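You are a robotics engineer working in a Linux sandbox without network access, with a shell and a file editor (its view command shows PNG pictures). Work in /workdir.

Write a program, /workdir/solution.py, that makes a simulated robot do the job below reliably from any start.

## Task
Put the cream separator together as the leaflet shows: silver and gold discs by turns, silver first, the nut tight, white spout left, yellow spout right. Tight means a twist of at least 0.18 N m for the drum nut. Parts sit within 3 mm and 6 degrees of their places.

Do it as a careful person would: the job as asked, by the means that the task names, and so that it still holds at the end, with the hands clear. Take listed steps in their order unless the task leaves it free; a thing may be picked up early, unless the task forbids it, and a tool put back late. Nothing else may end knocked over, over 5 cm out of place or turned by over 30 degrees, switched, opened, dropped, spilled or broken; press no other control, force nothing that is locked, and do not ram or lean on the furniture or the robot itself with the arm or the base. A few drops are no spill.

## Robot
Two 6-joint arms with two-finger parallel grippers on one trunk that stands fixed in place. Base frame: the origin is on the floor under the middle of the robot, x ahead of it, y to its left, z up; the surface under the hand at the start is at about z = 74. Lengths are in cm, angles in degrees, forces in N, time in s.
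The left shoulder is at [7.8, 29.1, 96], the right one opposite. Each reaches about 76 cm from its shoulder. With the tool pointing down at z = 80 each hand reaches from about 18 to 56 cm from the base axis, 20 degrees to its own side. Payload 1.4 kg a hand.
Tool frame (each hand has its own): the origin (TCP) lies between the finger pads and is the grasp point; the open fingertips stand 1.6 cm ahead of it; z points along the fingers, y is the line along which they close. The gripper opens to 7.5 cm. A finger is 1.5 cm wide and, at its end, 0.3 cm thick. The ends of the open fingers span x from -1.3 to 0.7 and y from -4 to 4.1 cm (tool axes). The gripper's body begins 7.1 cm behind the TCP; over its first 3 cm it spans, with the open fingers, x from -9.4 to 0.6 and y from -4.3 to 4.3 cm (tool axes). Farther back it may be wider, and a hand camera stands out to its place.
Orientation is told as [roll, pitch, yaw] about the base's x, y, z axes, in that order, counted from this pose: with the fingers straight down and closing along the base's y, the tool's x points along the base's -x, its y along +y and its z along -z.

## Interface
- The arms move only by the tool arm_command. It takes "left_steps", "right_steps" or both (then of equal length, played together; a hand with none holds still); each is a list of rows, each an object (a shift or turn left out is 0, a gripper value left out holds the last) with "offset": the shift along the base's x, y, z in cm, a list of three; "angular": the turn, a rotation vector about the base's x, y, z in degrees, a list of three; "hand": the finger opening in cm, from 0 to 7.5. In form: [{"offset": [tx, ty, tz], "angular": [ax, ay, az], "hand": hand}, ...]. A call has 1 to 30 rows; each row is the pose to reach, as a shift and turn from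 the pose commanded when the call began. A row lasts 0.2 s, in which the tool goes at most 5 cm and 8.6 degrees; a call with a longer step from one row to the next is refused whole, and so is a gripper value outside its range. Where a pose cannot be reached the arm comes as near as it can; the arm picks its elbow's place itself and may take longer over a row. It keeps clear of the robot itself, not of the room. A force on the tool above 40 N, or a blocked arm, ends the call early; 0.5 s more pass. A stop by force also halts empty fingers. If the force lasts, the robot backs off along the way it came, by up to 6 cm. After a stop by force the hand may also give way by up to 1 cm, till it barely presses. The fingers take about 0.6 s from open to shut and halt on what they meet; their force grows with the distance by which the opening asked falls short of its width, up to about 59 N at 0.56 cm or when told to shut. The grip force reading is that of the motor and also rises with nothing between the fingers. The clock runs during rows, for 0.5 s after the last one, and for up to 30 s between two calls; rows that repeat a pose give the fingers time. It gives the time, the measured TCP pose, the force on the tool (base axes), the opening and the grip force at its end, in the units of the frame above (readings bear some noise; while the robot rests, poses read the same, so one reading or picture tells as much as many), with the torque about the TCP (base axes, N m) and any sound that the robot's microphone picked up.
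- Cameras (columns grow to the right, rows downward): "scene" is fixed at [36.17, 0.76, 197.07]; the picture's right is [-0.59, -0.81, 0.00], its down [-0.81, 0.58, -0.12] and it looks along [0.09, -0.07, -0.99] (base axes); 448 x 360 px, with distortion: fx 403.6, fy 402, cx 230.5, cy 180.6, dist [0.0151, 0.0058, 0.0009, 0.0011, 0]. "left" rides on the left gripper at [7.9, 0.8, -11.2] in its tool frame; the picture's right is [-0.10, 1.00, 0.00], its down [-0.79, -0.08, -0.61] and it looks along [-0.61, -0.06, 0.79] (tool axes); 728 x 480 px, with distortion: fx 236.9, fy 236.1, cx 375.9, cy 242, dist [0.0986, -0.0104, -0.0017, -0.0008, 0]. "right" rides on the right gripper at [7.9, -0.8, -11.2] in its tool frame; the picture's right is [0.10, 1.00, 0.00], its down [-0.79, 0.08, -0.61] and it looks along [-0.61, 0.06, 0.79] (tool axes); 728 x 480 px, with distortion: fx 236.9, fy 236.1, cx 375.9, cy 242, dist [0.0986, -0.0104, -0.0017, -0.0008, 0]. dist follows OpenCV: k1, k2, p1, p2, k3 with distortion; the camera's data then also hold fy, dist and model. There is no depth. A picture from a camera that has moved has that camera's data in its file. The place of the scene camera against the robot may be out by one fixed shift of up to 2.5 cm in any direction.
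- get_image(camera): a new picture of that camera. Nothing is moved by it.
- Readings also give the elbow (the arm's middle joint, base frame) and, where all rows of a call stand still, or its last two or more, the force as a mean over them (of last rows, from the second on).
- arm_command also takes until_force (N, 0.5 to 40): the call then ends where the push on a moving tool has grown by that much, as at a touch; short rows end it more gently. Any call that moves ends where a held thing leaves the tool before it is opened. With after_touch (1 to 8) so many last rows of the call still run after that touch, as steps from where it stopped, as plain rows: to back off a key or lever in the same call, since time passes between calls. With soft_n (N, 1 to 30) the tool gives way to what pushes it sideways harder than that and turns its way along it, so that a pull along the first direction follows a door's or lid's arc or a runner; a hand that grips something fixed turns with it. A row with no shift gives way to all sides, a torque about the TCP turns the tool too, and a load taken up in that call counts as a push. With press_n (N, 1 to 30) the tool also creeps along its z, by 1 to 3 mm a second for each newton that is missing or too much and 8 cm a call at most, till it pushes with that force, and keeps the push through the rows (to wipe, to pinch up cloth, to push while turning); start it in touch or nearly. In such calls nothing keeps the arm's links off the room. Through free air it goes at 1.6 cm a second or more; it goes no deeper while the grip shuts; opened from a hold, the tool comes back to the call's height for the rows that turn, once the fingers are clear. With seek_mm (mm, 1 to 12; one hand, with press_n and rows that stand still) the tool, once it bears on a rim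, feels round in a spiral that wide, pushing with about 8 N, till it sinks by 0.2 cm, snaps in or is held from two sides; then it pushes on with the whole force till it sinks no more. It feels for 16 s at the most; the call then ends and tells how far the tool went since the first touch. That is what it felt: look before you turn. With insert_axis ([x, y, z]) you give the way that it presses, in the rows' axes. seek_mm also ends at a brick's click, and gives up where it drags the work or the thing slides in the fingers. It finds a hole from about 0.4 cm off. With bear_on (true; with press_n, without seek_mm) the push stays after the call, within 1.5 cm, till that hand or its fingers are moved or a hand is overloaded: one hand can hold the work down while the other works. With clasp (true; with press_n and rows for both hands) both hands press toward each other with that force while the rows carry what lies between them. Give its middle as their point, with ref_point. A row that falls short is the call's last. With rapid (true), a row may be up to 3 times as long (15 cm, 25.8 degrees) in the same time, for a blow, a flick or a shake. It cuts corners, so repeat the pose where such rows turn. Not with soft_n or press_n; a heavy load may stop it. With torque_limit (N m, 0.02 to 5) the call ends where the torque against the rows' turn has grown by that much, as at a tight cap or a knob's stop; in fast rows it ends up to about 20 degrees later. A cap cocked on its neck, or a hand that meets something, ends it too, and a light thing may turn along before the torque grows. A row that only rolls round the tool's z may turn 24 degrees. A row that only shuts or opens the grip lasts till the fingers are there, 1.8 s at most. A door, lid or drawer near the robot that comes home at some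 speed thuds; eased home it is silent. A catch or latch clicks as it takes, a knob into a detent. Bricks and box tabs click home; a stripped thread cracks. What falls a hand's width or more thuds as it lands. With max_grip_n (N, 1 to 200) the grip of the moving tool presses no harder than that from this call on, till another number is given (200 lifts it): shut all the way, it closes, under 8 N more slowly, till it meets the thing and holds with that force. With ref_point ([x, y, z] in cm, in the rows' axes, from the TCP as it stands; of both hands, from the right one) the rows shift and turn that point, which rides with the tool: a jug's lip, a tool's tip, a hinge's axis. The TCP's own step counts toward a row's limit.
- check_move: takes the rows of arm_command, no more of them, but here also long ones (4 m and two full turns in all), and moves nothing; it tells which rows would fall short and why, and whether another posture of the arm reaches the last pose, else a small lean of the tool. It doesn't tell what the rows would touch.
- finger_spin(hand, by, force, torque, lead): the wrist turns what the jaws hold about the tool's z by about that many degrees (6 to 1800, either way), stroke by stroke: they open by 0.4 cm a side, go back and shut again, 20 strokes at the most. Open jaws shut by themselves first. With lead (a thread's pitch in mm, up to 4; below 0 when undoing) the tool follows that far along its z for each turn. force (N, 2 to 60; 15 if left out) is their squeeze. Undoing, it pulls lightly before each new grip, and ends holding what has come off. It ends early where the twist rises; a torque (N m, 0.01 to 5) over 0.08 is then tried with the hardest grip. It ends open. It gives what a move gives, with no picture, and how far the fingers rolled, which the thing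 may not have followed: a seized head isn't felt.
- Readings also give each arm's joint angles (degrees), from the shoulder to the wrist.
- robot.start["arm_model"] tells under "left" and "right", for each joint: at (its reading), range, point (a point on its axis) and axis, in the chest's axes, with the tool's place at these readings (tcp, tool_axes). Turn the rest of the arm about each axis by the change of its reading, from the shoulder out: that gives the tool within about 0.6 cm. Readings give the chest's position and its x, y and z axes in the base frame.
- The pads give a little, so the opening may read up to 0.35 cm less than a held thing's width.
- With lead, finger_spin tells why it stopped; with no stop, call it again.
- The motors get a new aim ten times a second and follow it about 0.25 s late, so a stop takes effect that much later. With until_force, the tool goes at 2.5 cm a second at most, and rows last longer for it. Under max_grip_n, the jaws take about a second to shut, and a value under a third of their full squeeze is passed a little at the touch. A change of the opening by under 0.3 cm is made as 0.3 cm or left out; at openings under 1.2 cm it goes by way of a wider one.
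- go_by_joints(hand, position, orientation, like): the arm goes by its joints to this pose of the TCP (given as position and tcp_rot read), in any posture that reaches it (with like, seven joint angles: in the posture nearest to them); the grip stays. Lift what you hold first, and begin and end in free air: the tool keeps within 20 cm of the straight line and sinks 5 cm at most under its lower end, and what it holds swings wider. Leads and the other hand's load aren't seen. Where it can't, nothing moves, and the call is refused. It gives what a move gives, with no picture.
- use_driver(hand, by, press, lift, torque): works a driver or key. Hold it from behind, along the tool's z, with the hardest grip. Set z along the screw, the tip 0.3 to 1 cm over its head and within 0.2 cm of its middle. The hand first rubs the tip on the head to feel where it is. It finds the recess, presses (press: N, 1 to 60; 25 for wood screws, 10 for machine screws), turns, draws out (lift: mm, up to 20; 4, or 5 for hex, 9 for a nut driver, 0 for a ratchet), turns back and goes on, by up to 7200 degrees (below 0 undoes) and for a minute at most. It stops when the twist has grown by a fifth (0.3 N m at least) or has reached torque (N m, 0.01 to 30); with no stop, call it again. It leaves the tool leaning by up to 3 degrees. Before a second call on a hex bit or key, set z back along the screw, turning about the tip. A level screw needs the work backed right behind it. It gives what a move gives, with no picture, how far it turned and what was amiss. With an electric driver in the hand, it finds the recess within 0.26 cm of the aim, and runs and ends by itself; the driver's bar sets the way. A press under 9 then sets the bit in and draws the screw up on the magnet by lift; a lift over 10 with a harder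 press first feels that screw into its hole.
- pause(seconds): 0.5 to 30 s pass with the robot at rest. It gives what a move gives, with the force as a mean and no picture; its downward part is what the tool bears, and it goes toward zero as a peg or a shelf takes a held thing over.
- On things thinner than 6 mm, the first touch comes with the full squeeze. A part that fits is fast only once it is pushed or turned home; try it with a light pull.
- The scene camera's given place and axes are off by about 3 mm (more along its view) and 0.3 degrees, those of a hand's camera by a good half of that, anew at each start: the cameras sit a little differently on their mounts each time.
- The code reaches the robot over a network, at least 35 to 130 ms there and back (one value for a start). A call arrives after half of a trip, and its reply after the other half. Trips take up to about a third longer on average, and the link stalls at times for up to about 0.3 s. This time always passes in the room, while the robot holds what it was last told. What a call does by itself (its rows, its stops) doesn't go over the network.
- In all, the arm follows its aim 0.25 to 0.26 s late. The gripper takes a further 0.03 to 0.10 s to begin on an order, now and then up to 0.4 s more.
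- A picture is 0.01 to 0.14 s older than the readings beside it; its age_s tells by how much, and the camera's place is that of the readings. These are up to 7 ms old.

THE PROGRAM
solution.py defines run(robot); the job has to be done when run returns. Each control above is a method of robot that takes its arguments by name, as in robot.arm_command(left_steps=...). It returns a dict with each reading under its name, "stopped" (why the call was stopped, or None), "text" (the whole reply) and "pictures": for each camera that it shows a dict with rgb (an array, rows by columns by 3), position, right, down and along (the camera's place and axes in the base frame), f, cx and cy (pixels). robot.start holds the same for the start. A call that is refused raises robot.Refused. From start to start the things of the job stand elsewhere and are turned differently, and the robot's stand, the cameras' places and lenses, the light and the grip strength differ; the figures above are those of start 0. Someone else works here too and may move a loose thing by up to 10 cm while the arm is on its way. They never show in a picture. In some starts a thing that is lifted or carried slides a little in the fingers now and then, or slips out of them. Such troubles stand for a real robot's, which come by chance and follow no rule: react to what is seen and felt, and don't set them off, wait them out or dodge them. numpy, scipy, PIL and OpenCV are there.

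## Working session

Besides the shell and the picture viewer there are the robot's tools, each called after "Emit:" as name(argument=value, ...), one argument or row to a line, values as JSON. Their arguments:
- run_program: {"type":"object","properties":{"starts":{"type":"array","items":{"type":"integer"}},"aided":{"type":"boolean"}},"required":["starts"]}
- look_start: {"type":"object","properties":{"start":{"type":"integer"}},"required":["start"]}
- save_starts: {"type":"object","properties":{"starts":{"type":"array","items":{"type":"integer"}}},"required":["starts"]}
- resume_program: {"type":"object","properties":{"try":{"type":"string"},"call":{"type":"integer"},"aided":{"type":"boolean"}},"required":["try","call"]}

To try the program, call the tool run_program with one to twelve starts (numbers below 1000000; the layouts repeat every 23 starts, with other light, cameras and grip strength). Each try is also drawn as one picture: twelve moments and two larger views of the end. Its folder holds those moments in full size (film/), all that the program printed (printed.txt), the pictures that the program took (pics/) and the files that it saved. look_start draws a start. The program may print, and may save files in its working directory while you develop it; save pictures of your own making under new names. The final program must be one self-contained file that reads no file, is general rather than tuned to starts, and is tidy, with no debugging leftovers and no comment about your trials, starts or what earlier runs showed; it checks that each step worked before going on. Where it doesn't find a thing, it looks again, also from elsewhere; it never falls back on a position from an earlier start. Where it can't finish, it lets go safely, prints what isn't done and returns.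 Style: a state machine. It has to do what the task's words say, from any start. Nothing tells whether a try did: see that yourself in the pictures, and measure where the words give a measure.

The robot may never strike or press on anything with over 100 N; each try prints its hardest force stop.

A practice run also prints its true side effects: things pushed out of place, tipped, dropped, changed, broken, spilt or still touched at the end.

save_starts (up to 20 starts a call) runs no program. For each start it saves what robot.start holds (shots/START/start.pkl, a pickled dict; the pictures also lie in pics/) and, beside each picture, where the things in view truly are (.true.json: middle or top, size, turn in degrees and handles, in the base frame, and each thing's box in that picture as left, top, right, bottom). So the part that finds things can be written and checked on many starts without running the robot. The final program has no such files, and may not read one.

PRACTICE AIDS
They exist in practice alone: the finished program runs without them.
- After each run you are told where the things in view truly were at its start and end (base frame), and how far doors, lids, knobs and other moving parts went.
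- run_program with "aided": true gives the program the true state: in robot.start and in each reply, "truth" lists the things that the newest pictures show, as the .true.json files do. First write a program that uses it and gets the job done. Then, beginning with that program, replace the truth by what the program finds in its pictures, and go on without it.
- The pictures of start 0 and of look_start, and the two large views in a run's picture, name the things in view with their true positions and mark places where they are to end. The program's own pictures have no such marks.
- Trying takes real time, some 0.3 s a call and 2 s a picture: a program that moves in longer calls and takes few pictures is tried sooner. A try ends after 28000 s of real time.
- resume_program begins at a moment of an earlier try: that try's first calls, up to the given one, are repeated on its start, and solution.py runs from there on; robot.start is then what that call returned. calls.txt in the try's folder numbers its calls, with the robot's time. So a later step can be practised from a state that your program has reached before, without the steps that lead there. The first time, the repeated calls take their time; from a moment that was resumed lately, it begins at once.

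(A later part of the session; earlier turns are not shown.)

```bash
cd /workdir; cat src/40_survey.py
```

```text
# ---------------------------------------------------------------- finding the parts, and calibrating the arms on them

SHOWN = 0.44    # the share of a part's outline that the pictures have to show ...
CLEAR = 0.6     # ... and the share that leaves no doubt about its pose


class Thing:
    """A part and where it is believed to be."""

    def __init__(self, kind, pose):
        self.kind, self.shape, self.pose = kind, SHAPES[kind], pose
        self.home = Pose(pose.p) if pose.p.any() and pose.axis[2] > 0.998 else None     # where it stood upright at first
        self.sightings = []
        self.failures = []          # the tool's axes in the grips that came to nothing

    @property
    def body(self):
        return self.shape, self.pose

    @property
    def toppled(self):
        return self.pose.axis[2] < 0.6

    @property
    def upturned(self):
        return self.pose.axis[2] < -0.8

    @property
    def lowest(self):
        """The height of its lowest point."""
        return self.pose.p[2] - self.shape.laid(self.pose.R).p[2]

    @property
    def lies_flat(self):
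        """Whether it is a disc that is off its peg, so that the fingertips can't get under its rim."""
        return PINCHES[self.kind].tip < 0 and self.pose.p[2] < TRAY + 0.6

    @property
    def pinch(self):
        return PINCHES[self.kind]._replace(tip=0.25, level=0.35) if self.lies_flat else PINCHES[self.kind]

    def overlaps(self, shape, pose):
        """Whether another body would stand in the same place."""
        return np.linalg.norm((pose(shape.middle) - self.pose(self.shape.middle))[:2]) < 0.8 * (shape.radius + self.shape.radius)


class Sighting:
    """A part's pose as one picture shows it, kept in the camera's frame."""

    def __init__(self, kind, fit):
        self.kind, self.view = kind, fit.view
        self.local = fit.view.pose.inverse() * fit.pose
        axes = np.kron(np.eye(2), fit.view.pose.R)
        self.information = axes.T @ fit.information @ axes
        self.worth = (fit.match - 0.35) * np.sqrt(fit.weight)

    @property
    def pose(self):
        return self.view.pose * self.local


def hiders_of(view, pose, things):
    """The bodies that may stand between the camera and a place."""
    sight = pose.p - view.pose.p
    near = []
    for thing in things:
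        to = thing.pose(thing.shape.middle) - view.pose.p
        nearest = to - sight * np.clip(to @ sight / (sight @ sight), 0, 1)
        if np.linalg.norm(nearest) < thing.shape.extent + 6:
            near.append(thing.body)
    return near


def convincing(fit, shape, least=0.45, beyond_doubt=1.0):
    colour = fit.view.share(shape.colour, fit.pose(shape.skin(60)))[0]
    return fit.match > least and fit.weight > 12 and fit.shown > 0.4 and (colour > 0.3 or fit.match > beyond_doubt)


def in_sight(view, shape, pose):
    near = np.linalg.norm(pose(shape.middle) - view.pose.p) < 32 + 4 * shape.radius
    return near and view.sees(view.project(pose(shape.landmarks))).mean() > 0.4


def detect(view, kind):
    """Sightings of one kind of part by its colour, in a picture whose place is only roughly known."""
    shape, found = SHAPES[kind], []
    for guess in colour_peaks(view, shape, Pose(UP * REST[kind]), WORK_AREA, COUNTS[kind] + 2):
        guess, score = align(view, shape, guess, 0.7 + 0.15 * shape.radius, 2.5)
        if score > 0.1:
            fit = max((Fit(view, [(shape, Pose())], guess, spread(1.5, 1.5, 6), blurs=blurs) for blurs in (BLURS, WIDE_BLURS[1:])),
                      key=lambda f: f.match)
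            if convincing(fit, shape) and abs(fit.pose.p[2] - REST[kind]) < 3.5:
                found.append(Sighting(kind, fit))
    return found


def gather(sightings, reach):
    """Groups sightings into things; of those that claim one place or exceed their number, the best seen stay."""
    groups, things = [], []
    for s in sorted(sightings, key=lambda s: -s.worth):
        near = [t for t in groups if t.kind == s.kind and np.linalg.norm(t.pose.p - s.pose.p) < reach]
        if not near:
            near = [Thing(s.kind, s.pose)]
            groups += near
        if all(other.view is not s.view for other in near[0].sightings):
            near[0].sightings.append(s)
    for t in sorted(groups, key=lambda t: -sum(s.worth for s in t.sightings)):
        if sum(o.kind == t.kind for o in things) < COUNTS[t.kind] and not any(o.overlaps(*t.body) for o in things):
            things.append(t)
    return things


def confirm(views, thing, others):
    """Fits a thing in each picture that ought to show it, and keeps the sightings. Returns how well they do, from 0 to 1."""
    others = [t for t in others if t is not thing]
    fits = [Fit(view, [(thing.shape, Pose())], thing.pose, spread(0.5, 0.5, 2, 2), hiders_of(view, thing.pose, others))
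            for view in views if in_sight(view, *thing.body)]
    thing.sightings = [Sighting(thing.kind, fit) for fit in fits if convincing(fit, thing.shape, 0.4)]
    return np.mean([fit.match for fit in fits if fit.shown > 0.4]) if len(thing.sightings) > 1 else 0.0


def outline_peaks(views, shape, rests, known, area, step=0.3, tile=20):
    """The free places in an area where the outline of a body resting in one of some ways shows best in all pictures, best first."""
    xs, ys = (np.arange(low + step * tile / 2, high + step * tile / 2, step * tile) for low, high in area)
    shifts = np.c_[(np.indices((tile, tile)).reshape(2, -1).T - (tile - 1) / 2) * step, np.zeros(tile * tile)]
    score = np.zeros((len(rests), len(xs), tile, len(ys), tile), np.float32)
    for (i, x), (j, y) in itertools.product(enumerate(xs), enumerate(ys)):
        middle = Pose((x, y, rests[0].p[2]))
        near = [(view, hiders_of(view, middle, known)) for view in views if in_sight(view, shape, rests[0].shifted((x, y, 0)))]
        for k, rest in enumerate(rests if len(near) > 1 else ()):
            scores = [shift_scores(view, shape, rest.shifted((x, y, 0)), shifts, hiders) for view, hiders in near]
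            score[k, i, :, j] = np.divide(*sum(scores)).reshape(tile, tile) * len(scores) / (len(scores) + 1)
    score = score.reshape(len(rests), len(xs) * tile, -1)
    best = score.max(0)
    peaks = np.argwhere((best == cv2.dilate(best, np.ones((11, 11), np.uint8))) & (best > 0.07))
    for i, j in sorted(peaks, key=lambda peak: -best[tuple(peak)]):
        pose = rests[score[:, i, j].argmax()].shifted(shifts[0] + (xs[0] + step * i, ys[0] + step * j, 0))
        shares = [view.share(shape.colour, pose(shape.skin(60)))[0] for view in views if in_sight(view, shape, pose)]
        if len(shares) > 1 and np.mean(shares) > 0.25 and not any(t.overlaps(shape, pose) for t in known):
            yield pose


def fit_all(views, kind, guess, others):
    """A thing near a guess as all pictures show it; it may lean, as on the edge of a board."""
    shape = SHAPES[kind]
    first, *more = [view for view in views if in_sight(view, shape, guess)]
    hiders = [t.body for t in others if np.linalg.norm(t.pose.p - guess.p) < 12 + t.shape.extent]
    leans = [guess.turned(turn(0.2 * level(a)), guess(shape.middle / 3)) for a in range(0, 360, 60)]
    fits = [Fit(first, [(shape, Pose())], guess, spread(1, 0.7, 12, 12), hiders, blurs=WIDE_BLURS[1:], more=more)]
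    if fits[0].match < 0.55:
        fits += [Fit(first, [(shape, Pose())], lean, spread(1, 0.7, 12, 12), hiders, blurs=WIDE_BLURS[3:], more=more) for lean in leans]
    return Thing(kind, max(fits, key=lambda fit: fit.match).pose)


def find(views, kind, known, ways, area=WORK_AREA):
    """The parts of one kind that are missing among known things, as far as some well placed pictures show them.

    The ways in which they may rest are groups of poses, which are tried one after the other."""
    wanted, found = COUNTS[kind] - sum(t.kind == kind for t in known), []
    for rests in ways:
        if len(found) < wanted:
            guesses = itertools.islice(outline_peaks(views, SHAPES[kind], rests, known + found, area), wanted + min(len(rests), 4))
            things = [fit_all(views, kind, guess, known) for guess in guesses]
            for score, thing in sorted(((confirm(views, t, known), t) for t in things), key=lambda pair: -pair[0]):
                if score > SHOWN and len(found) < wanted and not any(t.overlaps(*thing.body) for t in known + found):
                    found.append(thing)
    return found


def unexplained(view, known, blur):
    """A picture with the edges of the known things blanked, as far as they show there, and the other edges smeared."""
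    keep = np.ones(view.free.shape, np.uint8)
    for thing in known:
        if fit := refit(view, thing, known, spread(0.5, 0.5, 2, 2)):
            for pixel in fit.traces[0].pixels:
                cv2.circle(keep, np.round(pixel).astype(int), 3, 0, -1)
    rest = copy.copy(view)
    rest.grain = cv2.GaussianBlur(view.grain * keep[..., None], (0, 0), blur)
    return rest


def find_askew(views, kind, known, middle, size, most):
    """Likely poses, up to some lean, of a part that has its lowest point in a box, given by its middle and half its size."""
    shape, guesses = SHAPES[kind], []
    step = np.clip(0.24 * shape.extent, 0.6, 1.1)
    shifts = np.array(list(itertools.product(*(np.linspace(-half, half, int(2 * half / step) + 2) for half in size))), np.float32)
    smeared = [unexplained(view, known, 0.4 * step / view.pixel_size(middle)) for view in views]
    for lean in range(0, most + 1, 15):
        for azimuth in np.linspace(0, 360, int(23 * np.sin(np.radians(lean))) + 1, endpoint=False):
            rest = shape.laid(turn(np.radians(lean) * level(azimuth))).shifted(middle)
            scores = np.divide(*sum(shift_scores(view, shape, rest, shifts, ()) for view in smeared))
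            guesses.append((scores.max(), rest.shifted(shifts[scores.argmax()])))
    guesses = [guess for _, guess in sorted(guesses, key=lambda pair: -pair[0])[:16]]
    things = [fit_all(views, kind, guess, known) for guess in guesses if sum(in_sight(view, shape, guess) for view in views) > 1]
    alike = [t for t in known if t.kind == kind and t.lowest < TALLEST - 5 and confirm(views, t, known) > SHOWN]
    return [t for t in things if t.lowest > TABLE - 0.6 and all(np.linalg.norm(t.pose.p - other.pose.p) > 1.2 for other in alike)]


# How far each may be off: the joints' zeros, their flex, the arm's base, and the camera's place and turn on the hand.
ARM_DOUBT = np.r_[np.radians([0.4, 0.7, 0.9, 3, 1.5, 2]), np.radians([1e-3, 0.1, 0.15, 0.4, 1e-3, 1e-3]), [1.5] * 3,
                  [0.03] * 3, np.radians([0.2] * 3)]
TIP_DOUBT = 0.5
VIEW_DOUBT = np.r_[[0.06] * 3, np.radians([0.12] * 3)]


def error_slopes(arm, q, of_camera):
    """The true pose of the camera or of the tool, and its shift and turn per error of the arm."""
    tool, points, axes = arm.true_chain(q)
    pose = tool * arm.mount if of_camera else tool
    by_joint = jacobian(pose, points, axes)
    return pose, np.hstack([by_joint, by_joint * arm.weight_torques(*arm.chain(q)), np.eye(6)[:, :3], of_camera * np.kron(np.eye(2), tool.R)])


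def calibrate(arms, views, things, rounds=6):
    """Finds the arms' errors and the things' poses with which all sightings agree."""
    n = len(ARM_DOUBT)
    first_view, first_thing = n * len(arms), n * len(arms) + 6 * len(views)
    columns_of = {arm: n * i + np.arange(n) for i, arm in enumerate(arms)}
    columns_of |= {item: first_view + 6 * i + np.arange(6) for i, item in enumerate(views + things)}
    prior = np.r_[np.tile(ARM_DOUBT, len(arms)), np.tile(VIEW_DOUBT, len(views)), np.full(6 * len(things), 10)] ** -2.0
    x, mounts = np.zeros(len(prior)), {arm: arm.mount for arm in arms}
    for arm in arms:
        x[columns_of[arm][:15]] = np.r_[arm.offsets, arm.flex, arm.shift]

    def add(columns, slope, weight, miss):
        H[np.ix_(columns, columns)] += slope.T @ weight @ slope
        pull[columns] -= slope.T @ weight @ miss

    for step in range(rounds + 1):
        H, pull, slopes = np.diag(prior), -prior * x, {}
        for arm in arms:
            arm.offsets, arm.flex, arm.shift, shift, twist = np.split(x[columns_of[arm]], [6, 12, 15, 18])
            arm.mount = Pose(mounts[arm].p + shift, turn(twist) @ mounts[arm].R)
            usual = np.mean([view.q for view in views if view.arm is arm], 0)
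            tool, slope = error_slopes(arm, usual, False)
            add(columns_of[arm], slope[:3], np.eye(3) / TIP_DOUBT ** 2, tool.p - arm.chain(usual)[0].p)
        for view in views:
            camera, slope = error_slopes(view.arm, view.q, True)
            own = x[columns_of[view]]
            view.pose, slopes[view] = Pose(camera.p + own[:3], turn(own[3:]) @ camera.R), np.hstack([slope, np.eye(6)])
        if step == rounds:
            return
        for thing in things:
            off = np.r_[0, 0, thing.pose.p[2] - REST[thing.kind], cross(UP, thing.pose.axis)]
            strange = (off[2] / 0.15) ** 2 + (off[3:] @ off[3:]) / np.radians(1.5) ** 2
            firm = np.r_[0, 0, 0.06 ** -2, [np.radians(0.5) ** -2] * 3] / (1 + strange * step / 3) ** 2
            add(columns_of[thing], np.eye(6), np.diag(firm), off)
            for s in thing.sightings:
                seen, axes = s.pose, np.kron(np.eye(2), s.view.pose.R)
                weight = axes @ s.information @ axes.T
                miss = np.r_[thing.pose.p - seen.p, cross(seen.axis, thing.pose.axis)]
                add(np.r_[columns_of[s.view.arm], columns_of[s.view], columns_of[thing]],
                    np.hstack([-lever(seen.p - s.view.pose.p) @ slopes[s.view], np.eye(6)]),
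                    weight / (1 + miss @ weight @ miss / (12 if step else 3000)), miss)
        change = np.linalg.solve(H, pull)
        x[:first_thing] += change[:first_thing]
        for thing in things:
            d = change[columns_of[thing]]
            thing.pose = Pose(thing.pose.p + d[:3], turn(d[3:]) @ thing.pose.R)


def refit(view, thing, others, doubt, reach=0.0, turned=False):
    """A known thing fitted anew in a picture, or None where the picture doesn't show it."""
    if not in_sight(view, *thing.body):
        return None
    hiders = hiders_of(view, thing.pose, [t for t in others if t is not thing])
    guesses = [thing.pose] + ([align(view, thing.shape, thing.pose, reach, reach, hiders)[0]] if reach else [])
    if turned:
        fit = best_fit(view, thing.shape, [pose for guess in guesses for pose in turned_about(thing.shape, guess)], doubt, hiders)
    else:
        fit = max((Fit(view, [(thing.shape, Pose())], guess, doubt, hiders) for guess in guesses), key=lambda f: f.match)
    return fit if convincing(fit, thing.shape, 0.4, 0.6) else None


def held_pose(view, thing, others):
    """The pose of the part in the hand, or None. It may have swung about the pinch or slid in it; if it is hidden, it stays."""
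    shape, tool, hiders = thing.shape, view.arm.pose, hiders_of(view, thing.pose, others)
    pinch = tool(0.7 * UP)

    def swung(angle, axis=tool.R[:, 1]):
        return thing.pose.turned(turn(axis * np.radians(angle)), pinch)

    guesses = turned_about(shape, thing.pose) + [swung(angle) for angle in (-8, -4, 4, 8) if shape.extent > 4]
    guesses += [swung(angle, thing.pose.axis) for angle in (-6, -3, 3, 6) if PINCHES[thing.kind].offset and not shape.lines]
    doubt = lever(thing.pose.p - pinch) @ spread(0.12, 0.3, 4, 4) @ lever(thing.pose.p - pinch).T
    fit = best_fit(view, shape, guesses, doubt, hiders, WIDE_BLURS[3:], thing.pose)
    if fit.shown < 0.4:
        return thing.pose
    if fit.match < 0.6:
        guesses = [align(view, shape, swung(angle), 1.5, 0.5, hiders)[0] for angle in (0, -15, 15, -30, 30, -45, 45)]
        slid = best_fit(view, shape, guesses, spread(0.4, 0.4, 10, 10), hiders, WIDE_BLURS[1:])
        fit = slid if slid.match > max(fit.match + 0.08, 0.42) else fit
    note('  held m %.2f w %.0f shown %.2f' % (fit.match, fit.weight, fit.shown), level=1)
    return fit.pose if convincing(fit, shape, 0.33, 0.45) else None


def standing(kind):
    """The ways in which a part may stand, the likeliest first."""
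    return [[Pose(UP * height)] for height in sorted({REST[kind], TRAY, TABLE}, reverse=kind != "stand")]


def lying(kind):
    """The ways in which a part may lie on its side."""
    rests = [SHAPES[kind].laid(turn(np.radians(SIDES[kind]) * level(angle))) for angle in range(0, 360, 10) if kind in SIDES]
    return [[rest.shifted(UP * height) for height in (TRAY, TABLE) for rest in rests]] * bool(rests)


def on_its_head(kind):
    """The ways in which a part may stand upside down."""
    rest = SHAPES[kind].laid(turn(np.pi * level(0)))
    return [[rest.shifted(UP * height) for height in (TRAY, TABLE)]] * (kind in HEADS)


def fuse(fits):
    """The pose on which the fits in several pictures agree."""
    first = fits[0].pose
    weights = [np.linalg.inv(fit.doubt + spread(0.1, 0.1, 0.2, 0.2)) for fit in fits]
    offs = [np.r_[fit.pose.p - first.p, turn_vector(fit.pose.R @ first.R.T)] for fit in fits]
    step = np.linalg.solve(sum(weights), sum(w @ off for w, off in zip(weights, offs)))
    return Pose(first.p + step[:3], turn(step[3:]) @ first.R)


def ring_shifts(sights, stand, rings):
    """How far each ring is beside where it is believed to be on the stand, in the stand's axes.

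    Each sight is a picture, from a side of its own, with about the pose that the stand has in it."""
    first_ring = 6 * len(sights)
    H = block_diag(*[np.linalg.inv(spread(0.5, 0.5, 0.5, 1))] * len(sights), np.eye(2 * len(rings)) / 0.15 ** 2)
    pull, doubt = np.zeros(len(H)), spread(0.2, 0.1, 0.7, 2)
    for v, (view, axis) in enumerate(sights):
        bodies = [(t.shape, axis * stand.pose.inverse() * t.pose) for t in [stand] + rings]
        for i, (shape, pose) in enumerate(bodies):
            fit = Fit(view, [(shape, Pose())], pose, doubt, bodies[:i] + bodies[i + 1:])
            off = np.r_[fit.pose.p - pose.p, turn_vector(fit.pose.R @ pose.R.T)]
            slope = np.zeros((6, len(H)))
            slope[:, 6 * v:6 * v + 6] = lever(pose.p - axis.p)
            if i:
                slope[:3, first_ring + 2 * i - 2:first_ring + 2 * i] = axis.R[:, :2]
            depth = 0.15 * np.r_[unit(pose.p - view.pose.p), 0, 0, 0]
            share = np.linalg.inv(np.eye(6) + fit.information @ (np.outer(depth, depth) + spread(0.02, 0.05, 0.1)))
            H += slope.T @ share @ fit.information @ slope
            pull += slope.T @ share @ np.linalg.solve(fit.doubt, off)
    return np.c_[np.linalg.solve(H, pull)[first_ring:].reshape(-1, 2), np.zeros(len(rings))]


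def find_turn(views, thing, others):
    """Turns a thing about its axis to where its spout, crank or marks show. Returns how clear that is."""
    turns = np.arange(0, thing.shape.period, 3.0)
    scores = sum(turn_scores(view, thing.shape, pose, turns, hiders_of(view, pose, [t for t in others if t is not thing]))
                 for view, pose in views)
    best = turns[scores.argmax()]
    thing.pose = thing.pose * Pose(R=spin(best))
    return scores.max() - scores[abs(wrap(turns - best, thing.shape.period)) > 15].max()


def work_out(arms, views):
    """All parts that some pictures show; the arms are calibrated on the way, first on the parts of a plain colour."""
    sightings = [s for view in views for kind in ("gold", "silver", "neck", "yellow", "chamber", "float", "stand") for s in detect(view, kind)]
    for reach in (4.0, 2.0):
        things = gather(sightings, reach)
        calibrate(arms, views, things)
    for last in (False, True):
        things = [t for t in things if confirm(views, t, things) > SHOWN]
        calibrate(arms, views, things, 4)
        for kind in sorted(SHAPES, key=lambda kind: -SHAPES[kind].radius):
            things += find(views, kind, things, standing(kind)[:3 if last else 1])
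        calibrate(arms, views, things, 4)
    for thing in things:
        if thing.shape.lines:
            find_turn([(s.view, Pose(s.pose.p, thing.pose.R)) for s in thing.sightings], thing, things)
    return [Thing(thing.kind, thing.pose) for thing in things]
```

```bash
cd /workdir; cat src/50_plan.py; cat src/20_parts.py
```

```text
# ---------------------------------------------------------------- planning grips, ways and viewpoints

BACK_OFF = 6.0      # how far behind a grip the hand stops to look
LIFT = 2.8          # how far a part is lifted straight up
HOVER = 0.8         # how far over the stack a part is lined up
SLACK = 0.12        # how far over its seat a part with play is let go, so that the hand doesn't push it aside
SPRING = 0.035      # how far the hand takes a part outward as it lets it go, for each N of its weight


def gap(balls, bodies, floor=TRAY):
    """The least distance from some balls to the floor, the robot's trunk and shoulders, and some bodies; exact up to 4 cm."""
    x, y, z, r = balls.T
    trunk = np.hypot(np.maximum(x - 17.2, 0), np.maximum(z - 85.7, 0))
    shoulder = np.hypot(np.maximum(np.hypot(x - 6, abs(y) - 30) - 6, 0), np.maximum(z - 101, 0))
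    least = (np.minimum(np.minimum(trunk, shoulder), z - floor) - r).min()
    for shape, pose in bodies:
        near = balls[np.linalg.norm(balls[:, :3] - pose(shape.middle), axis=1) - balls[:, 3] < shape.extent + 4]
        if len(near):
            least = min(least, (shape.distance(pose.inverse()(near[:, :3])) - near[:, 3]).min())
    return least


def backed(tool, distance):
    return tool.shifted(-distance * tool.axis)


def grip_pose(pinch, azimuth, tilt, side):
    """The tool's pose in a part's frame, leaning toward an azimuth, with the wedge of each finger centred on the pinch."""
    t = np.radians(tilt)
    tip = pinch.tip + max(-1.1 * np.sin(t), 0)
    depth = pinch.level - tip
    corner = np.array([1.6 * np.sin(t) - 0.55 * np.cos(t), 0, -1.6 * np.cos(t) - 0.55 * np.sin(t)])
    ahead = (1.1 * np.cos(t) - depth * np.tan(t) + (depth - 1.1 * np.sin(t)) * np.tan(np.radians(42) - t)) / 2
    return Pose(R=spin(azimuth)) * Pose([-ahead, side * pinch.offset, tip] - corner, tool_axes(0, tilt))


def ease(arm, tools, opening, bodies, floor=TRAY, shunned=()):
    """How comfortably the arm takes some tool poses: (the least gap, a score), or None if it can't.

    It has to come near some bodies; those that are shunned are given a wider berth."""
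    readings = []
    for tool in tools:
        readings.append(arm.solve(tool))
        if readings[-1] is None:
            return None
    balls = np.vstack([arm.balls(q, opening, False) for q in readings])
    berth = gap(balls, shunned, 0) if shunned else np.inf
    least = min(berth, gap(balls, bodies, floor))
    room = min(arm.room(q) for q in readings)
    twist = max(abs(np.degrees(q[4]) - 90) + 0.3 * abs(np.degrees(q[5])) for q in readings)
    return least, 4 * min(least, 0.8) + 2.5 * min(berth, 1.3) + 0.15 * min(room, 10) - 0.02 * twist


def plan_setting(arm, step, hold, axis, bodies):
    """The best turn about the stack's axis for setting a part down that is held so: (score, turn), or None."""
    pinch, options = PINCHES[step.kind], []
    period = SHAPES[step.kind].period if step.bases else 360
    turns = np.arange(0, 360, 10) if step.turn is None else step.turn + np.arange(0, 360, period)
    for angle in turns:
        tools = [axis * Pose(UP * height, spin(angle - twist)) * step.posture * hold.inverse()
                 for height, twist in ((step.entry + HOVER, 0), (step.seat + step.drop, step.twist))]
        found = ease(arm, tools + [backed(tools[1], 3)], pinch.width + 1.0, bodies, min(TRAY, axis.p[2]))
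        if found and found[0] > 0:
            options.append((found[1], angle))
    return max(options, default=None)


def ground(thing):
    """The height of the floor, going by a thing's lowest point, and the edge of the board on which it leans, if it does."""
    pose, slope, floor = thing.pose, np.hypot(*thing.pose.axis[:2]), thing.lowest
    if floor > TRAY + 0.7 or thing.toppled:
        return min(floor, TRAY), []
    if slope < 0.07:
        return pose.p[2], []
    radius = min(thing.shape.profile, key=lambda corner: corner[1] * pose.axis[2] - corner[0] * slope)[0]
    uphill = ((TRAY - TABLE) / slope - radius) * pose.axis[2] - 0.3 + BOARD.radius
    return floor, [(BOARD, Pose([*(pose.p - uphill * level(heading(pose.axis)))[:2], floor]))]


def spout_in_sight(arm, shape, grip):
    """The share of a part's spout, if it has one, that the hand's camera sees in a grip."""
    if not shape.rods:
        return 0.0
    camera, points = grip * arm.mount, np.vstack([np.linspace(a, b, 6) for a, b, _ in shape.lines[:4]])
    return np.mean(arm.lens.sees(arm.lens.project(camera.inverse()(points))) & ~shape.hides(camera.p, points))


def standing_grips(arm, thing, pinch, step):
    """Sets of grips on a standing part that differ by a turn about its axis, each set with its demerit."""
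    tilts = range(-5 * int(angle_between(UP, thing.pose.axis) / 5), step.tilt + 1, 5)
    outward = arm.outward(thing.pose.p) - thing.pose.yaw
    for tilt, side in itertools.product(tilts, (-1, 1) if pinch.offset else (1,)):
        yield abs(tilt - 15) / 40, [grip_pose(pinch, outward + lean, tilt, side) for lean in range(-80, 81, 10)]


def lying_grips(thing, pinch, step):
    """The same for a toppled part. For its place in the stack the camera has to be on the side of its base.

    One that stands on its head is gripped across the way in which it is to be tipped."""
    bearing, rolls = (heading(step.posture.axis), [0]) if thing.upturned else (heading(thing.pose.axis), range(-30, 31, 15))
    for way, tilt in itertools.product((0,) if step.bases else (0, 180), range(-50, 61, 5)):
        R = tool_axes(bearing + way, tilt)
        grip = thing.pose.inverse() * Pose(thing.pose(UP * pinch.level) - R @ (-0.1, 0, 1), R)
        if angle_between(-UP, grip.axis) <= step.tilt:
            yield abs(tilt) / 40, [Pose(R=spin(roll)) * grip for roll in rolls]


def plan_grip(arm, thing, step, axis, others, shallower=0.0):
    """The best grip with which a part can be both taken and set down, as the tool's pose in the part's frame, or None.

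    A part that is only to be put aside may be taken by the very top of its rim, which lets the hand reach farther."""
    floor, board = ground(thing)
    pinch, options = thing.pinch._replace(tip=thing.pinch.tip + shallower), []
    marks = thing.pose(thing.shape.landmarks)
    tall = [(shape, pose) for shape, pose in others if shape.height > 4 and np.linalg.norm(pose.p - thing.pose.p) < shape.extent + 15]
    for demerit, grips in lying_grips(thing, pinch, step) if thing.toppled else standing_grips(arm, thing, pinch, step):
        takes = []
        for grip in grips:
            tool = thing.pose * grip
            tools = [tool.shifted((LIFT + 0.8) * UP), tool, backed(tool, BACK_OFF / 2), backed(tool, BACK_OFF)]
            found = ease(arm, tools, pinch.opening, board + [thing.body], floor, others)
            if found and found[0] > 0.05:
                tried = sum(np.exp(-(np.linalg.norm(turn_vector(tool.R @ R.T)) / 0.4) ** 2) for R in thing.failures)
                unseen = max(hidden((tools[2] * arm.mount).p, marks, tall).mean() - 0.3, 0)
                takes.append((found[1] - demerit - 3 * tried - 6 * unseen + 2 * spout_in_sight(arm, thing.shape, grip), grip))
        takes.sort(key=lambda take: -take[0])
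        for score, grip in takes[:1 if step.turn is None else None]:
            setting = plan_setting(arm, step, grip.inverse(), axis, others)
            if setting:
                options.append((score + setting[0], grip))
    if not options and not step.bases and pinch.offset and pinch.level - pinch.tip > 1.4:
        return plan_grip(arm, thing, step, axis, others, shallower + 0.5)
    return max(options, key=lambda option: option[0], default=(0, None))[1]


def plan_turning(arms, axis, bodies):
    """The best stroke for screwing the nut down: (arm, tilt, the azimuths from first to last), or None."""
    pinch, options = PINCHES["nut"], []
    for arm, tilt in itertools.product(arms, range(0, 41, 4)):
        def clear(azimuth):
            tools = [axis * Pose(UP * height) * grip_pose(pinch, azimuth, tilt, 1) for height in (NUT_SEAT, NUT_SEAT + 3.5)]
            found = ease(arm, tools, pinch.opening, bodies)
            return bool(found) and found[0] > 0

        for free, azimuths in itertools.groupby(arm.outward(axis.p) - axis.yaw + np.arange(100, -101, -10), clear):
            azimuths = list(azimuths)
            spare = max(len(azimuths) - 13, 0) // 2
            if free and len(azimuths) > 3:
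                options.append((10 * min(len(azimuths), 13) - 2.5 * tilt, arm, tilt, azimuths[spare:spare + 13]))
    return max(options, key=lambda option: option[0])[1:] if options else None


def detours():
    """Changes of the joints after the start and before the goal of a way: the shoulder raised, then at random."""
    for first, last in sorted(itertools.product(range(0, 41, 8), repeat=2), key=lambda pair: sum(pair) + max(pair)):
        yield np.radians([[0, -first, 0, 0, 0, 0], [0, -last, 0, 0, 0, 0]])
    chance = np.random.default_rng(0).normal([0, -20, 0, 0, 0, 0], [15, 15, 25, 25, 8, 8], (150, 2, 6))
    yield from np.radians(chance * np.linspace(0.4, 1.3, 150)[:, None, None])


def plan_way(arm, goal, bodies, height):
    """Readings that lead to a goal clear of some bodies, and over some height as far as may be."""
    def gaps_at(q):
        balls = arm.balls(q)
        return np.array([gap(balls, bodies), 2.5 + 0.3 * ((balls[:, 2] - balls[:, 3]).min() - height)])

    ends = np.array([arm.q, goal])
    first, last = gaps_at(arm.q), gaps_at(goal)
    low, high = np.minimum(arm.limits[:, 0], ends), np.maximum(arm.limits[:, 1], ends)
    best = (-np.inf, None)
    for detour in detours():
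        corners = [arm.q, *np.clip(ends + detour, low, high), goal]
        path = [q for a, b in zip(corners, corners[1:]) for q in arm.steps(a, b, 2.0)]
        spare = 4 - len(path) / 50      # a way of very many steps passes a posture in which the arm is hard to steer
        for i, q in enumerate(path):
            wanted = np.minimum(2.5, np.minimum(first + 0.35 * i, last + 0.35 * (len(path) - 1 - i)) - 0.3)
            spare = min(spare, *(gaps_at(q) - wanted))
            if spare < min(best[0], 0):
                break
        if spare > best[0]:
            best = spare, [b for a, b in zip(corners, corners[1:]) if abs(b - a).max() > 0] or [goal]
        if spare >= 0:
            break
    if best[0] < -1.2:
        raise NoWay(f"no clear way for the {arm.hand} arm")
    return best[1]


def plan_vantage(arm, points, bodies, distance=22.0, swing=0.0, rise=40.0, floor=TRAY, hiders=()):
    """Readings at which the hand's camera sees some points past some hiders, from about a given way round and up."""
    middle, holds = np.mean(points, 0), list(itertools.product(range(-45, 46, 15), range(0, 51, 10)))
    places = itertools.product(range(-45, 46, 15), range(10, 71, 10), (1, 1.2, 1.45))
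    bearing, pitch, far, pan, tilt = np.array([place + hold for place in places for hold in holds]).T
    a, b = np.radians(arm.outward(middle) + bearing), np.radians(pitch)
    eyes = middle - (far * distance)[:, None] * np.c_[np.cos(a) * np.cos(b), np.sin(a) * np.cos(b), -np.sin(b)]
    axes = Rotation.from_euler("yz", np.c_[-tilt, np.degrees(a) + pan], degrees=True).as_matrix() @ TOOL_DOWN
    pixels = arm.lens.project((points - eyes[:, None]) @ axes @ arm.mount.R)
    seen = arm.lens.sees(pixels) & ~np.repeat([hidden(eye, points, hiders) for eye in eyes[::len(holds)]], len(holds), 0)
    score = 8 * seen.mean(1) - (abs(bearing - swing) + abs(pitch - rise) + 0.4 * abs(pan)) / 30 - 2 * far
    score -= np.linalg.norm(pixels.clip(0, arm.lens.size).mean(1) - [arm.lens.centre[0], 130], axis=1) / 400
    for i in np.argsort(-score)[:2500]:
        q = arm.solve(Pose(eyes[i] - axes[i] @ arm.mount.p, axes[i]))
        if q is not None and gap(arm.balls(q), bodies, floor) > 3:
            return q
    raise NoWay(f"the {arm.hand} hand finds no place to look from")


class Floor:
    """Where the stand can be: its flange on the bare table, and its crank clear of the parts."""

    ORIGIN, CELL, SIZE = np.array([15.0, -40.0]), 0.5, (140, 150)
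    CRANK = np.array([(8.6, 0), (8.6, -3), (8.6, -6.3), (11, -6.3), (13.6, -6.3)])
    PIVOT = 5.6         # a sideways pull at the rim turns the stand about a point this far beyond its axis

    def __init__(self, views, stand):
        self.cells = np.dstack([*(self.ORIGIN[:, None, None] + self.CELL * np.indices(self.SIZE)), np.full(self.SIZE, TABLE + 0.4)])
        tones = []
        for view in views:
            pixels = view.project(self.cells)
            seen = view.sees(pixels) & (unit(view.pose.p - self.cells)[..., 2] > 0.5)
            seen[seen] = ~hidden(view.pose.p, self.cells[seen], [stand.body])
            tones.append(np.ma.array(view.lookup(view.tone, pixels)[..., 0], mask=~seen))
        tone = np.ma.median(np.ma.stack(tones), 0).filled(0)
        away = np.linalg.norm(self.cells - stand.pose.p, axis=2)
        taken = (tone < 0.7 * np.percentile(tone[(away > 8.5) & (away < 13)], 60)) & (away > 8.6)
        taken = cv2.morphologyEx(taken.astype(np.uint8), cv2.MORPH_OPEN, np.ones((4, 4), np.uint8), anchor=(-1, -1))
        self.bare = cv2.distanceTransform(1 - taken, cv2.DIST_L2, 5) * self.CELL - stand.shape.radius
        self.bare[self.cells[..., 0] > max(stand.pose.p[0], 52) + 2] = 0
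        demerit = np.hypot(self.cells[..., 0] - 25, self.cells[..., 1] + 9) + 0.8 * np.clip(4 - self.bare, 0, 4)
        self.goal = self.cells.reshape(-1, 3)[np.argmin(demerit + 99 * ((self.bare < 1.2) | (self.cells[..., 0] < 34)))][:2]

    def at(self, image, places):
        return View.lookup(image.astype(np.float32), ((places - self.ORIGIN) / self.CELL)[..., ::-1])

    def room(self, places, yaws):
        """How much the stand has to spare at some places and turns."""
        c, s = np.cos(np.radians(yaws))[..., None], np.sin(np.radians(yaws))[..., None]
        crank = places[..., None, :] + np.stack([c * self.CRANK[:, 0] - s * self.CRANK[:, 1], s * self.CRANK[:, 0] + c * self.CRANK[:, 1]], -1)
        return np.minimum(self.at(self.bare, places) - 0.8, self.at(self.clear, crank).min(-1) - 2.3)

    def chart(self, bodies):
        """Works out how much swinging leads to the goal from each place and turn, going round some bodies."""
        self.clear = np.min([shape.distance(pose.inverse()(self.cells + 5.6 * UP)) for shape, pose in bodies], 0)
        i, j, k = np.indices((36, 41, 36))
        toll = np.where(self.room(self.goal + np.stack([i - 4, j - 20], -1), 10.0 * k) > 0, 1.0, 6.0)
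        self.far = np.full(toll.shape, 999.0)
        self.far[4, 20, 0] = 0
        for _ in range(60):
            for move in itertools.product((-1, 0, 1), repeat=3):
                shift, twist = np.hypot(*move[:2]), 1.2 * abs(move[2])
                self.far = np.minimum(self.far, np.roll(self.far, move, (0, 1, 2)) + toll * (max(shift, twist) + 0.35 * min(shift, twist)))

    def cost(self, places, yaws):
        return map_coordinates(self.far, [*(places - self.goal + (4, 20)).T, yaws / 10], order=1, mode="grid-wrap")

    def strokes(self, pose):
        """Swings by the rim, best first: the azimuth of the grip, and the stand's poses on the way.

        A straight pull at the rim would tip the stand, so each swing draws it only a little toward the grip."""
        turns = np.r_[-52:-12:4, -12:13:1.5, 16:53:4]
        azimuth, angle, draw = (g.ravel() for g in np.meshgrid(np.arange(0, 360, 10), turns, np.linspace(0, 0.05, 3), indexing="ij"))
        swept = angle[:, None] * np.linspace(0, 1, 13)
        moves = (draw * abs(angle) + 1j * self.PIVOT * np.radians(angle))[:, None] / 12 * np.exp(1j * np.radians(azimuth[:, None] + swept))
        moves[:, 1:], moves[:, 0] = (moves[:, 1:] + moves[:, :-1]) / 2, 0
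        places, yaws = pose.p[:2] + np.dstack([moves.real, moves.imag]).cumsum(1), pose.yaw + swept
        room = self.room(places[:, ::2], yaws[:, ::2])
        cost = self.cost(places[:, -1], yaws[:, -1]) + 999 * (room.min(1) < np.minimum(room[:, 0], 0) - 0.05)
        for i in np.argsort(cost)[:np.sum(cost < self.cost(places[:1, 0], yaws[:1, 0])[0] - 0.1)]:
            yield azimuth[i], [Pose([*p, pose.p[2]], spin(yaw)) for p, yaw in zip(places[i], yaws[i])]


def plan_stroke(arms, floor, stand, bodies):
    """The best pull that an arm can make: (arm, grip in the stand's frame, the stand's poses), or None."""
    pinch = PINCHES["stand"]
    for azimuth, poses in floor.strokes(stand.pose):
        options = []
        for arm, side in itertools.product(arms, (-1, 1)):
            lean = azimuth - 90 * side
            if abs(wrap(lean - arm.outward(stand.pose.p))) > 80:
                continue
            for tilt in range(5, 46, 8):
                grip = grip_pose(pinch, lean - stand.pose.yaw, tilt, side)
                tools = [poses[-1] * grip, poses[0] * grip, poses[6] * grip] + [backed(p * grip, BACK_OFF) for p in (poses[0], poses[-1])]
                found = ease(arm, tools, pinch.opening, bodies)
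                if found and found[0] > 1.5 and min(arm.room(arm.solve(tool)) for tool in tools[:3]) > 4:
                    if ease(arm, tools[1:2], pinch.opening, [stand.body])[0] > -0.05:
                        options.append((found[1] - tilt / 15, arm, grip))
        if options:
            return *max(options, key=lambda option: option[0])[1:], poses
    return None


# ---------------------------------------------------------------- the parts

TABLE, TRAY, TALLEST = 74.0, 74.8, 86.0     # heights of the table, of the boards on it, and of the tallest loose part
WORK_AREA = ((26.0, 82.0), (-72.0, 62.0))

# Colours are ranges of log(red / green), log(blue / green) and log(brightness).
SILVER = ((-0.25, 0.18), (-0.3, 0.25), (-1.1, 2))
GREY = ((-0.3, 0.35), (-0.5, 0.35), (-2.6, 2))
GOLD = ((0.0, 0.55), (-9, -0.7), (-2, 2))
BRASS = ((0.0, 0.65), (-9, -0.5), (-2.2, 2))
BLUE = ((-9, -0.25), (0.2, 9), (-2.2, 2))
GREEN = ((-9, -0.12), (-0.9, 0.05), (-2.2, 2))
RED = ((0.6, 9), (-9, 0.2), (-1.4, 2))
MAROON = ((0.5, 9), (-9, 0.2), (-3.5, -0.7))
BLACK = ((-0.6, 0.6), (-1.5, 0.6), (-9, -1.3))


def spout(top):
    """The lines and the rod of a level trough that points along x."""
    lines = [((5.9, y, top), (13.4, y, top), 1.0) for y in (-1.1, -0.85, 0.85, 1.1)]
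    lines += [((5.9, y, top - 1.6), (13.4, y, top - 1.6), 0.3) for y in (-1.1, 1.1)]
    return dict(lines=lines, rods=[((7.0, 0, top - 0.8), (12.8, 0, top - 0.8), 1.3, 0)])


def label_lines():
    """The border of the label on the stand, which faces away from the crank."""
    low, high = ([r * level(180 + a) + z * UP for a in np.linspace(-34.5, 34.5, 7)] for r, z in ((5.07, 3.85), (4.82, 6.4)))
    border = low + high[::-1] + low[:1]
    return [(a, b, 2.0 if a[2] != b[2] else 0.5) for a, b in zip(border, border[1:])]


def foot_marks():
    return [(spin(a) @ (2.55, y, 0.97), spin(a) @ (3.35, y, 0.97), 2.0) for a in (0, 90, 180, 270) for y in (-0.1, 0.1)]


DISC = [(0.84, 1.4, .7), (1.2, 1.4, 0), (2.6, 0, 0), (2.8, 0, 1), (2.8, 0.24, .5), (1.28, 1.7, 1), (0.84, 1.7, 1)]
SHAPES = {
    "stand": Shape([(0, 0, 0), (7.5, 0.15, .7), (7.5, 0.97, .7), (7.0, 1.5, .5), (5.24, 1.5, .2), (4.64, 8.05, .1), (5.38, 9.2, .3),
                    (5.38, 11.52, .7), (5.2, 11.8, .3), (5.0, 11.8, 1), (5.0, 9.95, .2), (0, 9.95, 0)], MAROON, label_lines(),
                   [((4.9, 0, 6), (8.4, 0, 6), 0.55, 1), ((8.6, 0, 6), (8.6, -6.3, 6), 0.55, 0.5),
                    ((9.0, -6.3, 6), (13.4, -6.3, 6), 1.1, 1)]),
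    "foot": Shape([(0, 0, 0), (3.42, 0.1, .5), (3.42, 0.97, 1), (2.46, 0.97, .7), (1.28, 2.13, .5), (0.81, 2.13, .3),
                   (0.81, 8.0, .5), (0.61, 8.15, 0), (0.61, 9.5, .3), (0.48, 9.7, 1), (0, 9.7, 0)], GREY, foot_marks(), period=90.0),
    "silver": Shape(DISC, SILVER),
    "gold": Shape(DISC, GOLD),
    "neck": Shape([(0.82, 1.4, 0), (1.1, 1.3, 0), (2.6, 0, 0), (2.86, 0.03, 1), (1.25, 1.5, .3), (1.25, 2.8, 1), (0.82, 2.8, 1)], BLUE),
    "hood": Shape([(0.84, 6.2, 0), (3.05, 4.3, 0), (3.05, 0, 0), (3.29, 0, .5), (3.29, 4.5, 1), (1.79, 6.0, .5),
                   (1.79, 7.2, 1), (0.84, 7.2, 1)], GREY),
    "nut": Shape([(0.62, 0, 0), (1.48, 0, .5), (1.48, 1.4, 1), (0.62, 1.4, 1)], BRASS),
    "white": Shape([(3.69, 0.8, .7), (5.55, 0.8, 0), (5.55, 0, 0), (5.85, 0, 1), (5.85, 5.6, 1), (5.57, 5.6, 1),
                    (5.57, 1.1, .3), (4.0, 1.1, 0), (4.0, 2.6, .7), (3.69, 2.6, .7)], GREY, **spout(2.3)),
    "yellow": Shape([(2.48, 0.7, .7), (5.1, 0.7, 0), (5.1, 0, 0), (5.45, 0, 0), (5.45, 0.7, 0), (5.85, 0.7, 1), (5.85, 4.6, 1),
                     (5.63, 4.6, 1), (5.63, 0.95, .3), (2.48, 0.95, 1)], GOLD, **spout(2.4)),
    "chamber": Shape([(0, 0.7, 0), (5.1, 0.7, 0), (5.1, 0, 0), (5.45, 0, 0), (5.45, 0.7, 0), (5.85, 0.7, 1), (5.85, 4.0, 1),
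                      (5.6, 4.0, 1), (5.6, 0.96, .3), (3.12, 0.96, .2), (3.12, 1.77, .7), (2.92, 1.77, .7), (2.92, 0.96, .3),
                      (0, 0.96, 0)], GREEN),
    "float": Shape([(0, 0, 0), (2.62, 0.12, 1), (2.62, 0.99, .7), (2.46, 1.26, .5), (0.81, 1.26, .2), (0.81, 2.53, .4),
                    (0.63, 2.75, .5), (0, 2.75, 0)], RED),
    "bowl": Shape([(0, 0.7, 0), (5.1, 0.7, 0), (5.1, 0, 0), (5.45, 0, 0), (5.45, 0.7, 0), (5.8, 0.7, .3), (7.99, 4.0, .7),
                   (7.99, 8.5, 1), (7.69, 8.5, 1), (7.69, 4.0, .5), (5.53, 1.0, .3), (1.2, 1.0, 0), (1.2, 3.41, 1), (0.87, 3.41, 1),
                   (0.87, 1.0, 0), (0, 1.0, 0)], GREY),
    "plug": Shape([(0, 0, 0), (0.58, 0.02, 3), (0.58, 8.97, 0), (1.19, 8.97, 1), (1.19, 10.6, .3), (1.0, 10.8, 1), (0, 10.8, 0)], BLACK),
}
COUNTS = dict.fromkeys(SHAPES, 1) | {"silver": 5, "gold": 4}
REST = dict.fromkeys(SHAPES, TRAY) | {"stand": TABLE, "silver": TRAY + 1.3, "gold": TRAY + 1.3}
SIDES = {"foot": 107.0, "hood": 90.0, "plug": 86.0}     # the lean of the parts that can come to lie on their side
HEADS = {"hood": 90.0, "silver": 116.0, "gold": 116.0}  # how far those that can be righted from their head are turned over
WEIGHTS = {"foot": 1.6, "hood": 1.7, "white": 0.9, "yellow": 0.9, "chamber": 0.9, "bowl": 3.4}    # N
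POINT = [(0, 0, 0), (0.01, 0, 0), (0, 0.01, 0)]         # the profile of a shape that has only lines or rods
PEG = Shape([(0, -1.3, 0), (0.8, -1.3, 0), (0.8, 1.6, 0), (0, 1.6, 0)])
BOARD = Shape([(0, 0, 0), (15, 0, 0), (15, TRAY - TABLE, 0), (0, TRAY - TABLE, 0)])
HOLDERS = {"silver": PEG, "gold": PEG, "plug": Shape([(0, -0.3, 0), (1.4, -0.3, 0), (1.4, 1.8, 0), (0, 1.8, 0)])}

# How a part is pinched: the pinch's distance from the axis, the height of the fingertips, the height at which the
# fingers are centred on it, the width between the pads, the opening on the way there, and the squeeze.
Pinch = namedtuple("Pinch", "offset tip level width opening force")
PINCHES = {
    "stand": Pinch(5.19, 10.35, 11.7, 0.45, 3.0, 200),
    "foot": Pinch(0, 5.0, 6.5, 1.6, 4.5, 200),
    "silver": Pinch(0, -0.6, 0.2, 5.6, 7.5, 25),
    "gold": Pinch(0, -0.6, 0.2, 5.6, 7.5, 25),
    "neck": Pinch(0, 1.7, 2.5, 2.45, 5.0, 30),
    "hood": Pinch(0, 1.8, 3.2, 6.6, 7.5, 40),
    "nut": Pinch(0, 0.35, 1.0, 2.95, 4.8, 40),
    "white": Pinch(5.71, 3.4, 5.4, 0.35, 2.4, 200),
    "yellow": Pinch(5.74, 2.4, 4.4, 0.35, 2.6, 200),
    "chamber": Pinch(5.74, 1.9, 3.9, 0.35, 2.6, 200),
    "float": Pinch(0, 1.5, 2.2, 1.6, 4.0, 30),
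    "bowl": Pinch(7.85, 5.6, 8.2, 0.35, 3.0, 200),
    "plug": Pinch(0, 8.8, 9.9, 2.4, 5.0, 200),
}

# The leaflet's steps. Heights are over the table: where the part sits, and below which it is threaded on or in. The bases
# are the parts that it is lined up with. The turn is from the crank's direction. A part may be let go a drop over its
# seat, or twisted clockwise before it is let go. One with play in its seat is centred by eye. It has to look right from
# so many places. The hand may lean by so much, or the camera would see too little. The posture is upright unless given.
Step = namedtuple("Step", "kind seat entry bases turn drop twist play looks tilt posture",
                  defaults=((), None, 0, 0, False, 1, 75, Pose()))
STEPS = [Step("foot", 10.0, 11.8, ("stand",), turn=0, tilt=45)]
STEPS += [Step(("silver", "gold")[i % 2], 11.05 + 0.4 * i, 19.7, ("stand", "foot"), drop=1.2) for i in range(9)]
STEPS += [Step("neck", 14.65, 19.7, ("stand", "foot")),
          Step("hood", 11.0, 19.7, ("stand", "foot", "neck"), tilt=45),
          Step("nut", 19.2, 19.7, ("hood", "foot"), twist=50),
          Step("white", 11.0, 19.7, ("stand", "hood", "nut"), turn=90, play=True, looks=2),
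          Step("yellow", 15.9, 19.7, ("stand", "hood", "nut", "white"), turn=-90, play=True, looks=2),
          Step("chamber", 19.8, 20.5, ("stand", "white", "yellow"), play=True),
          Step("float", 20.8, 23.8, ("yellow", "chamber"), play=True, tilt=35),
          Step("bowl", 23.1, 23.8, ("white", "yellow", "chamber"), play=True, tilt=35),
          Step("plug", 24.05, 28.0, ("bowl",), drop=0.15, looks=2, tilt=65)]
RINGS = ("white", "yellow", "chamber", "bowl")      # they sit on one another, and their plays add up
NUT_SEAT = 18.2         # where the nut is when it is screwed down
NUT_TORQUE = 0.38       # N m beyond what the wrist reads while the nut turns freely
```

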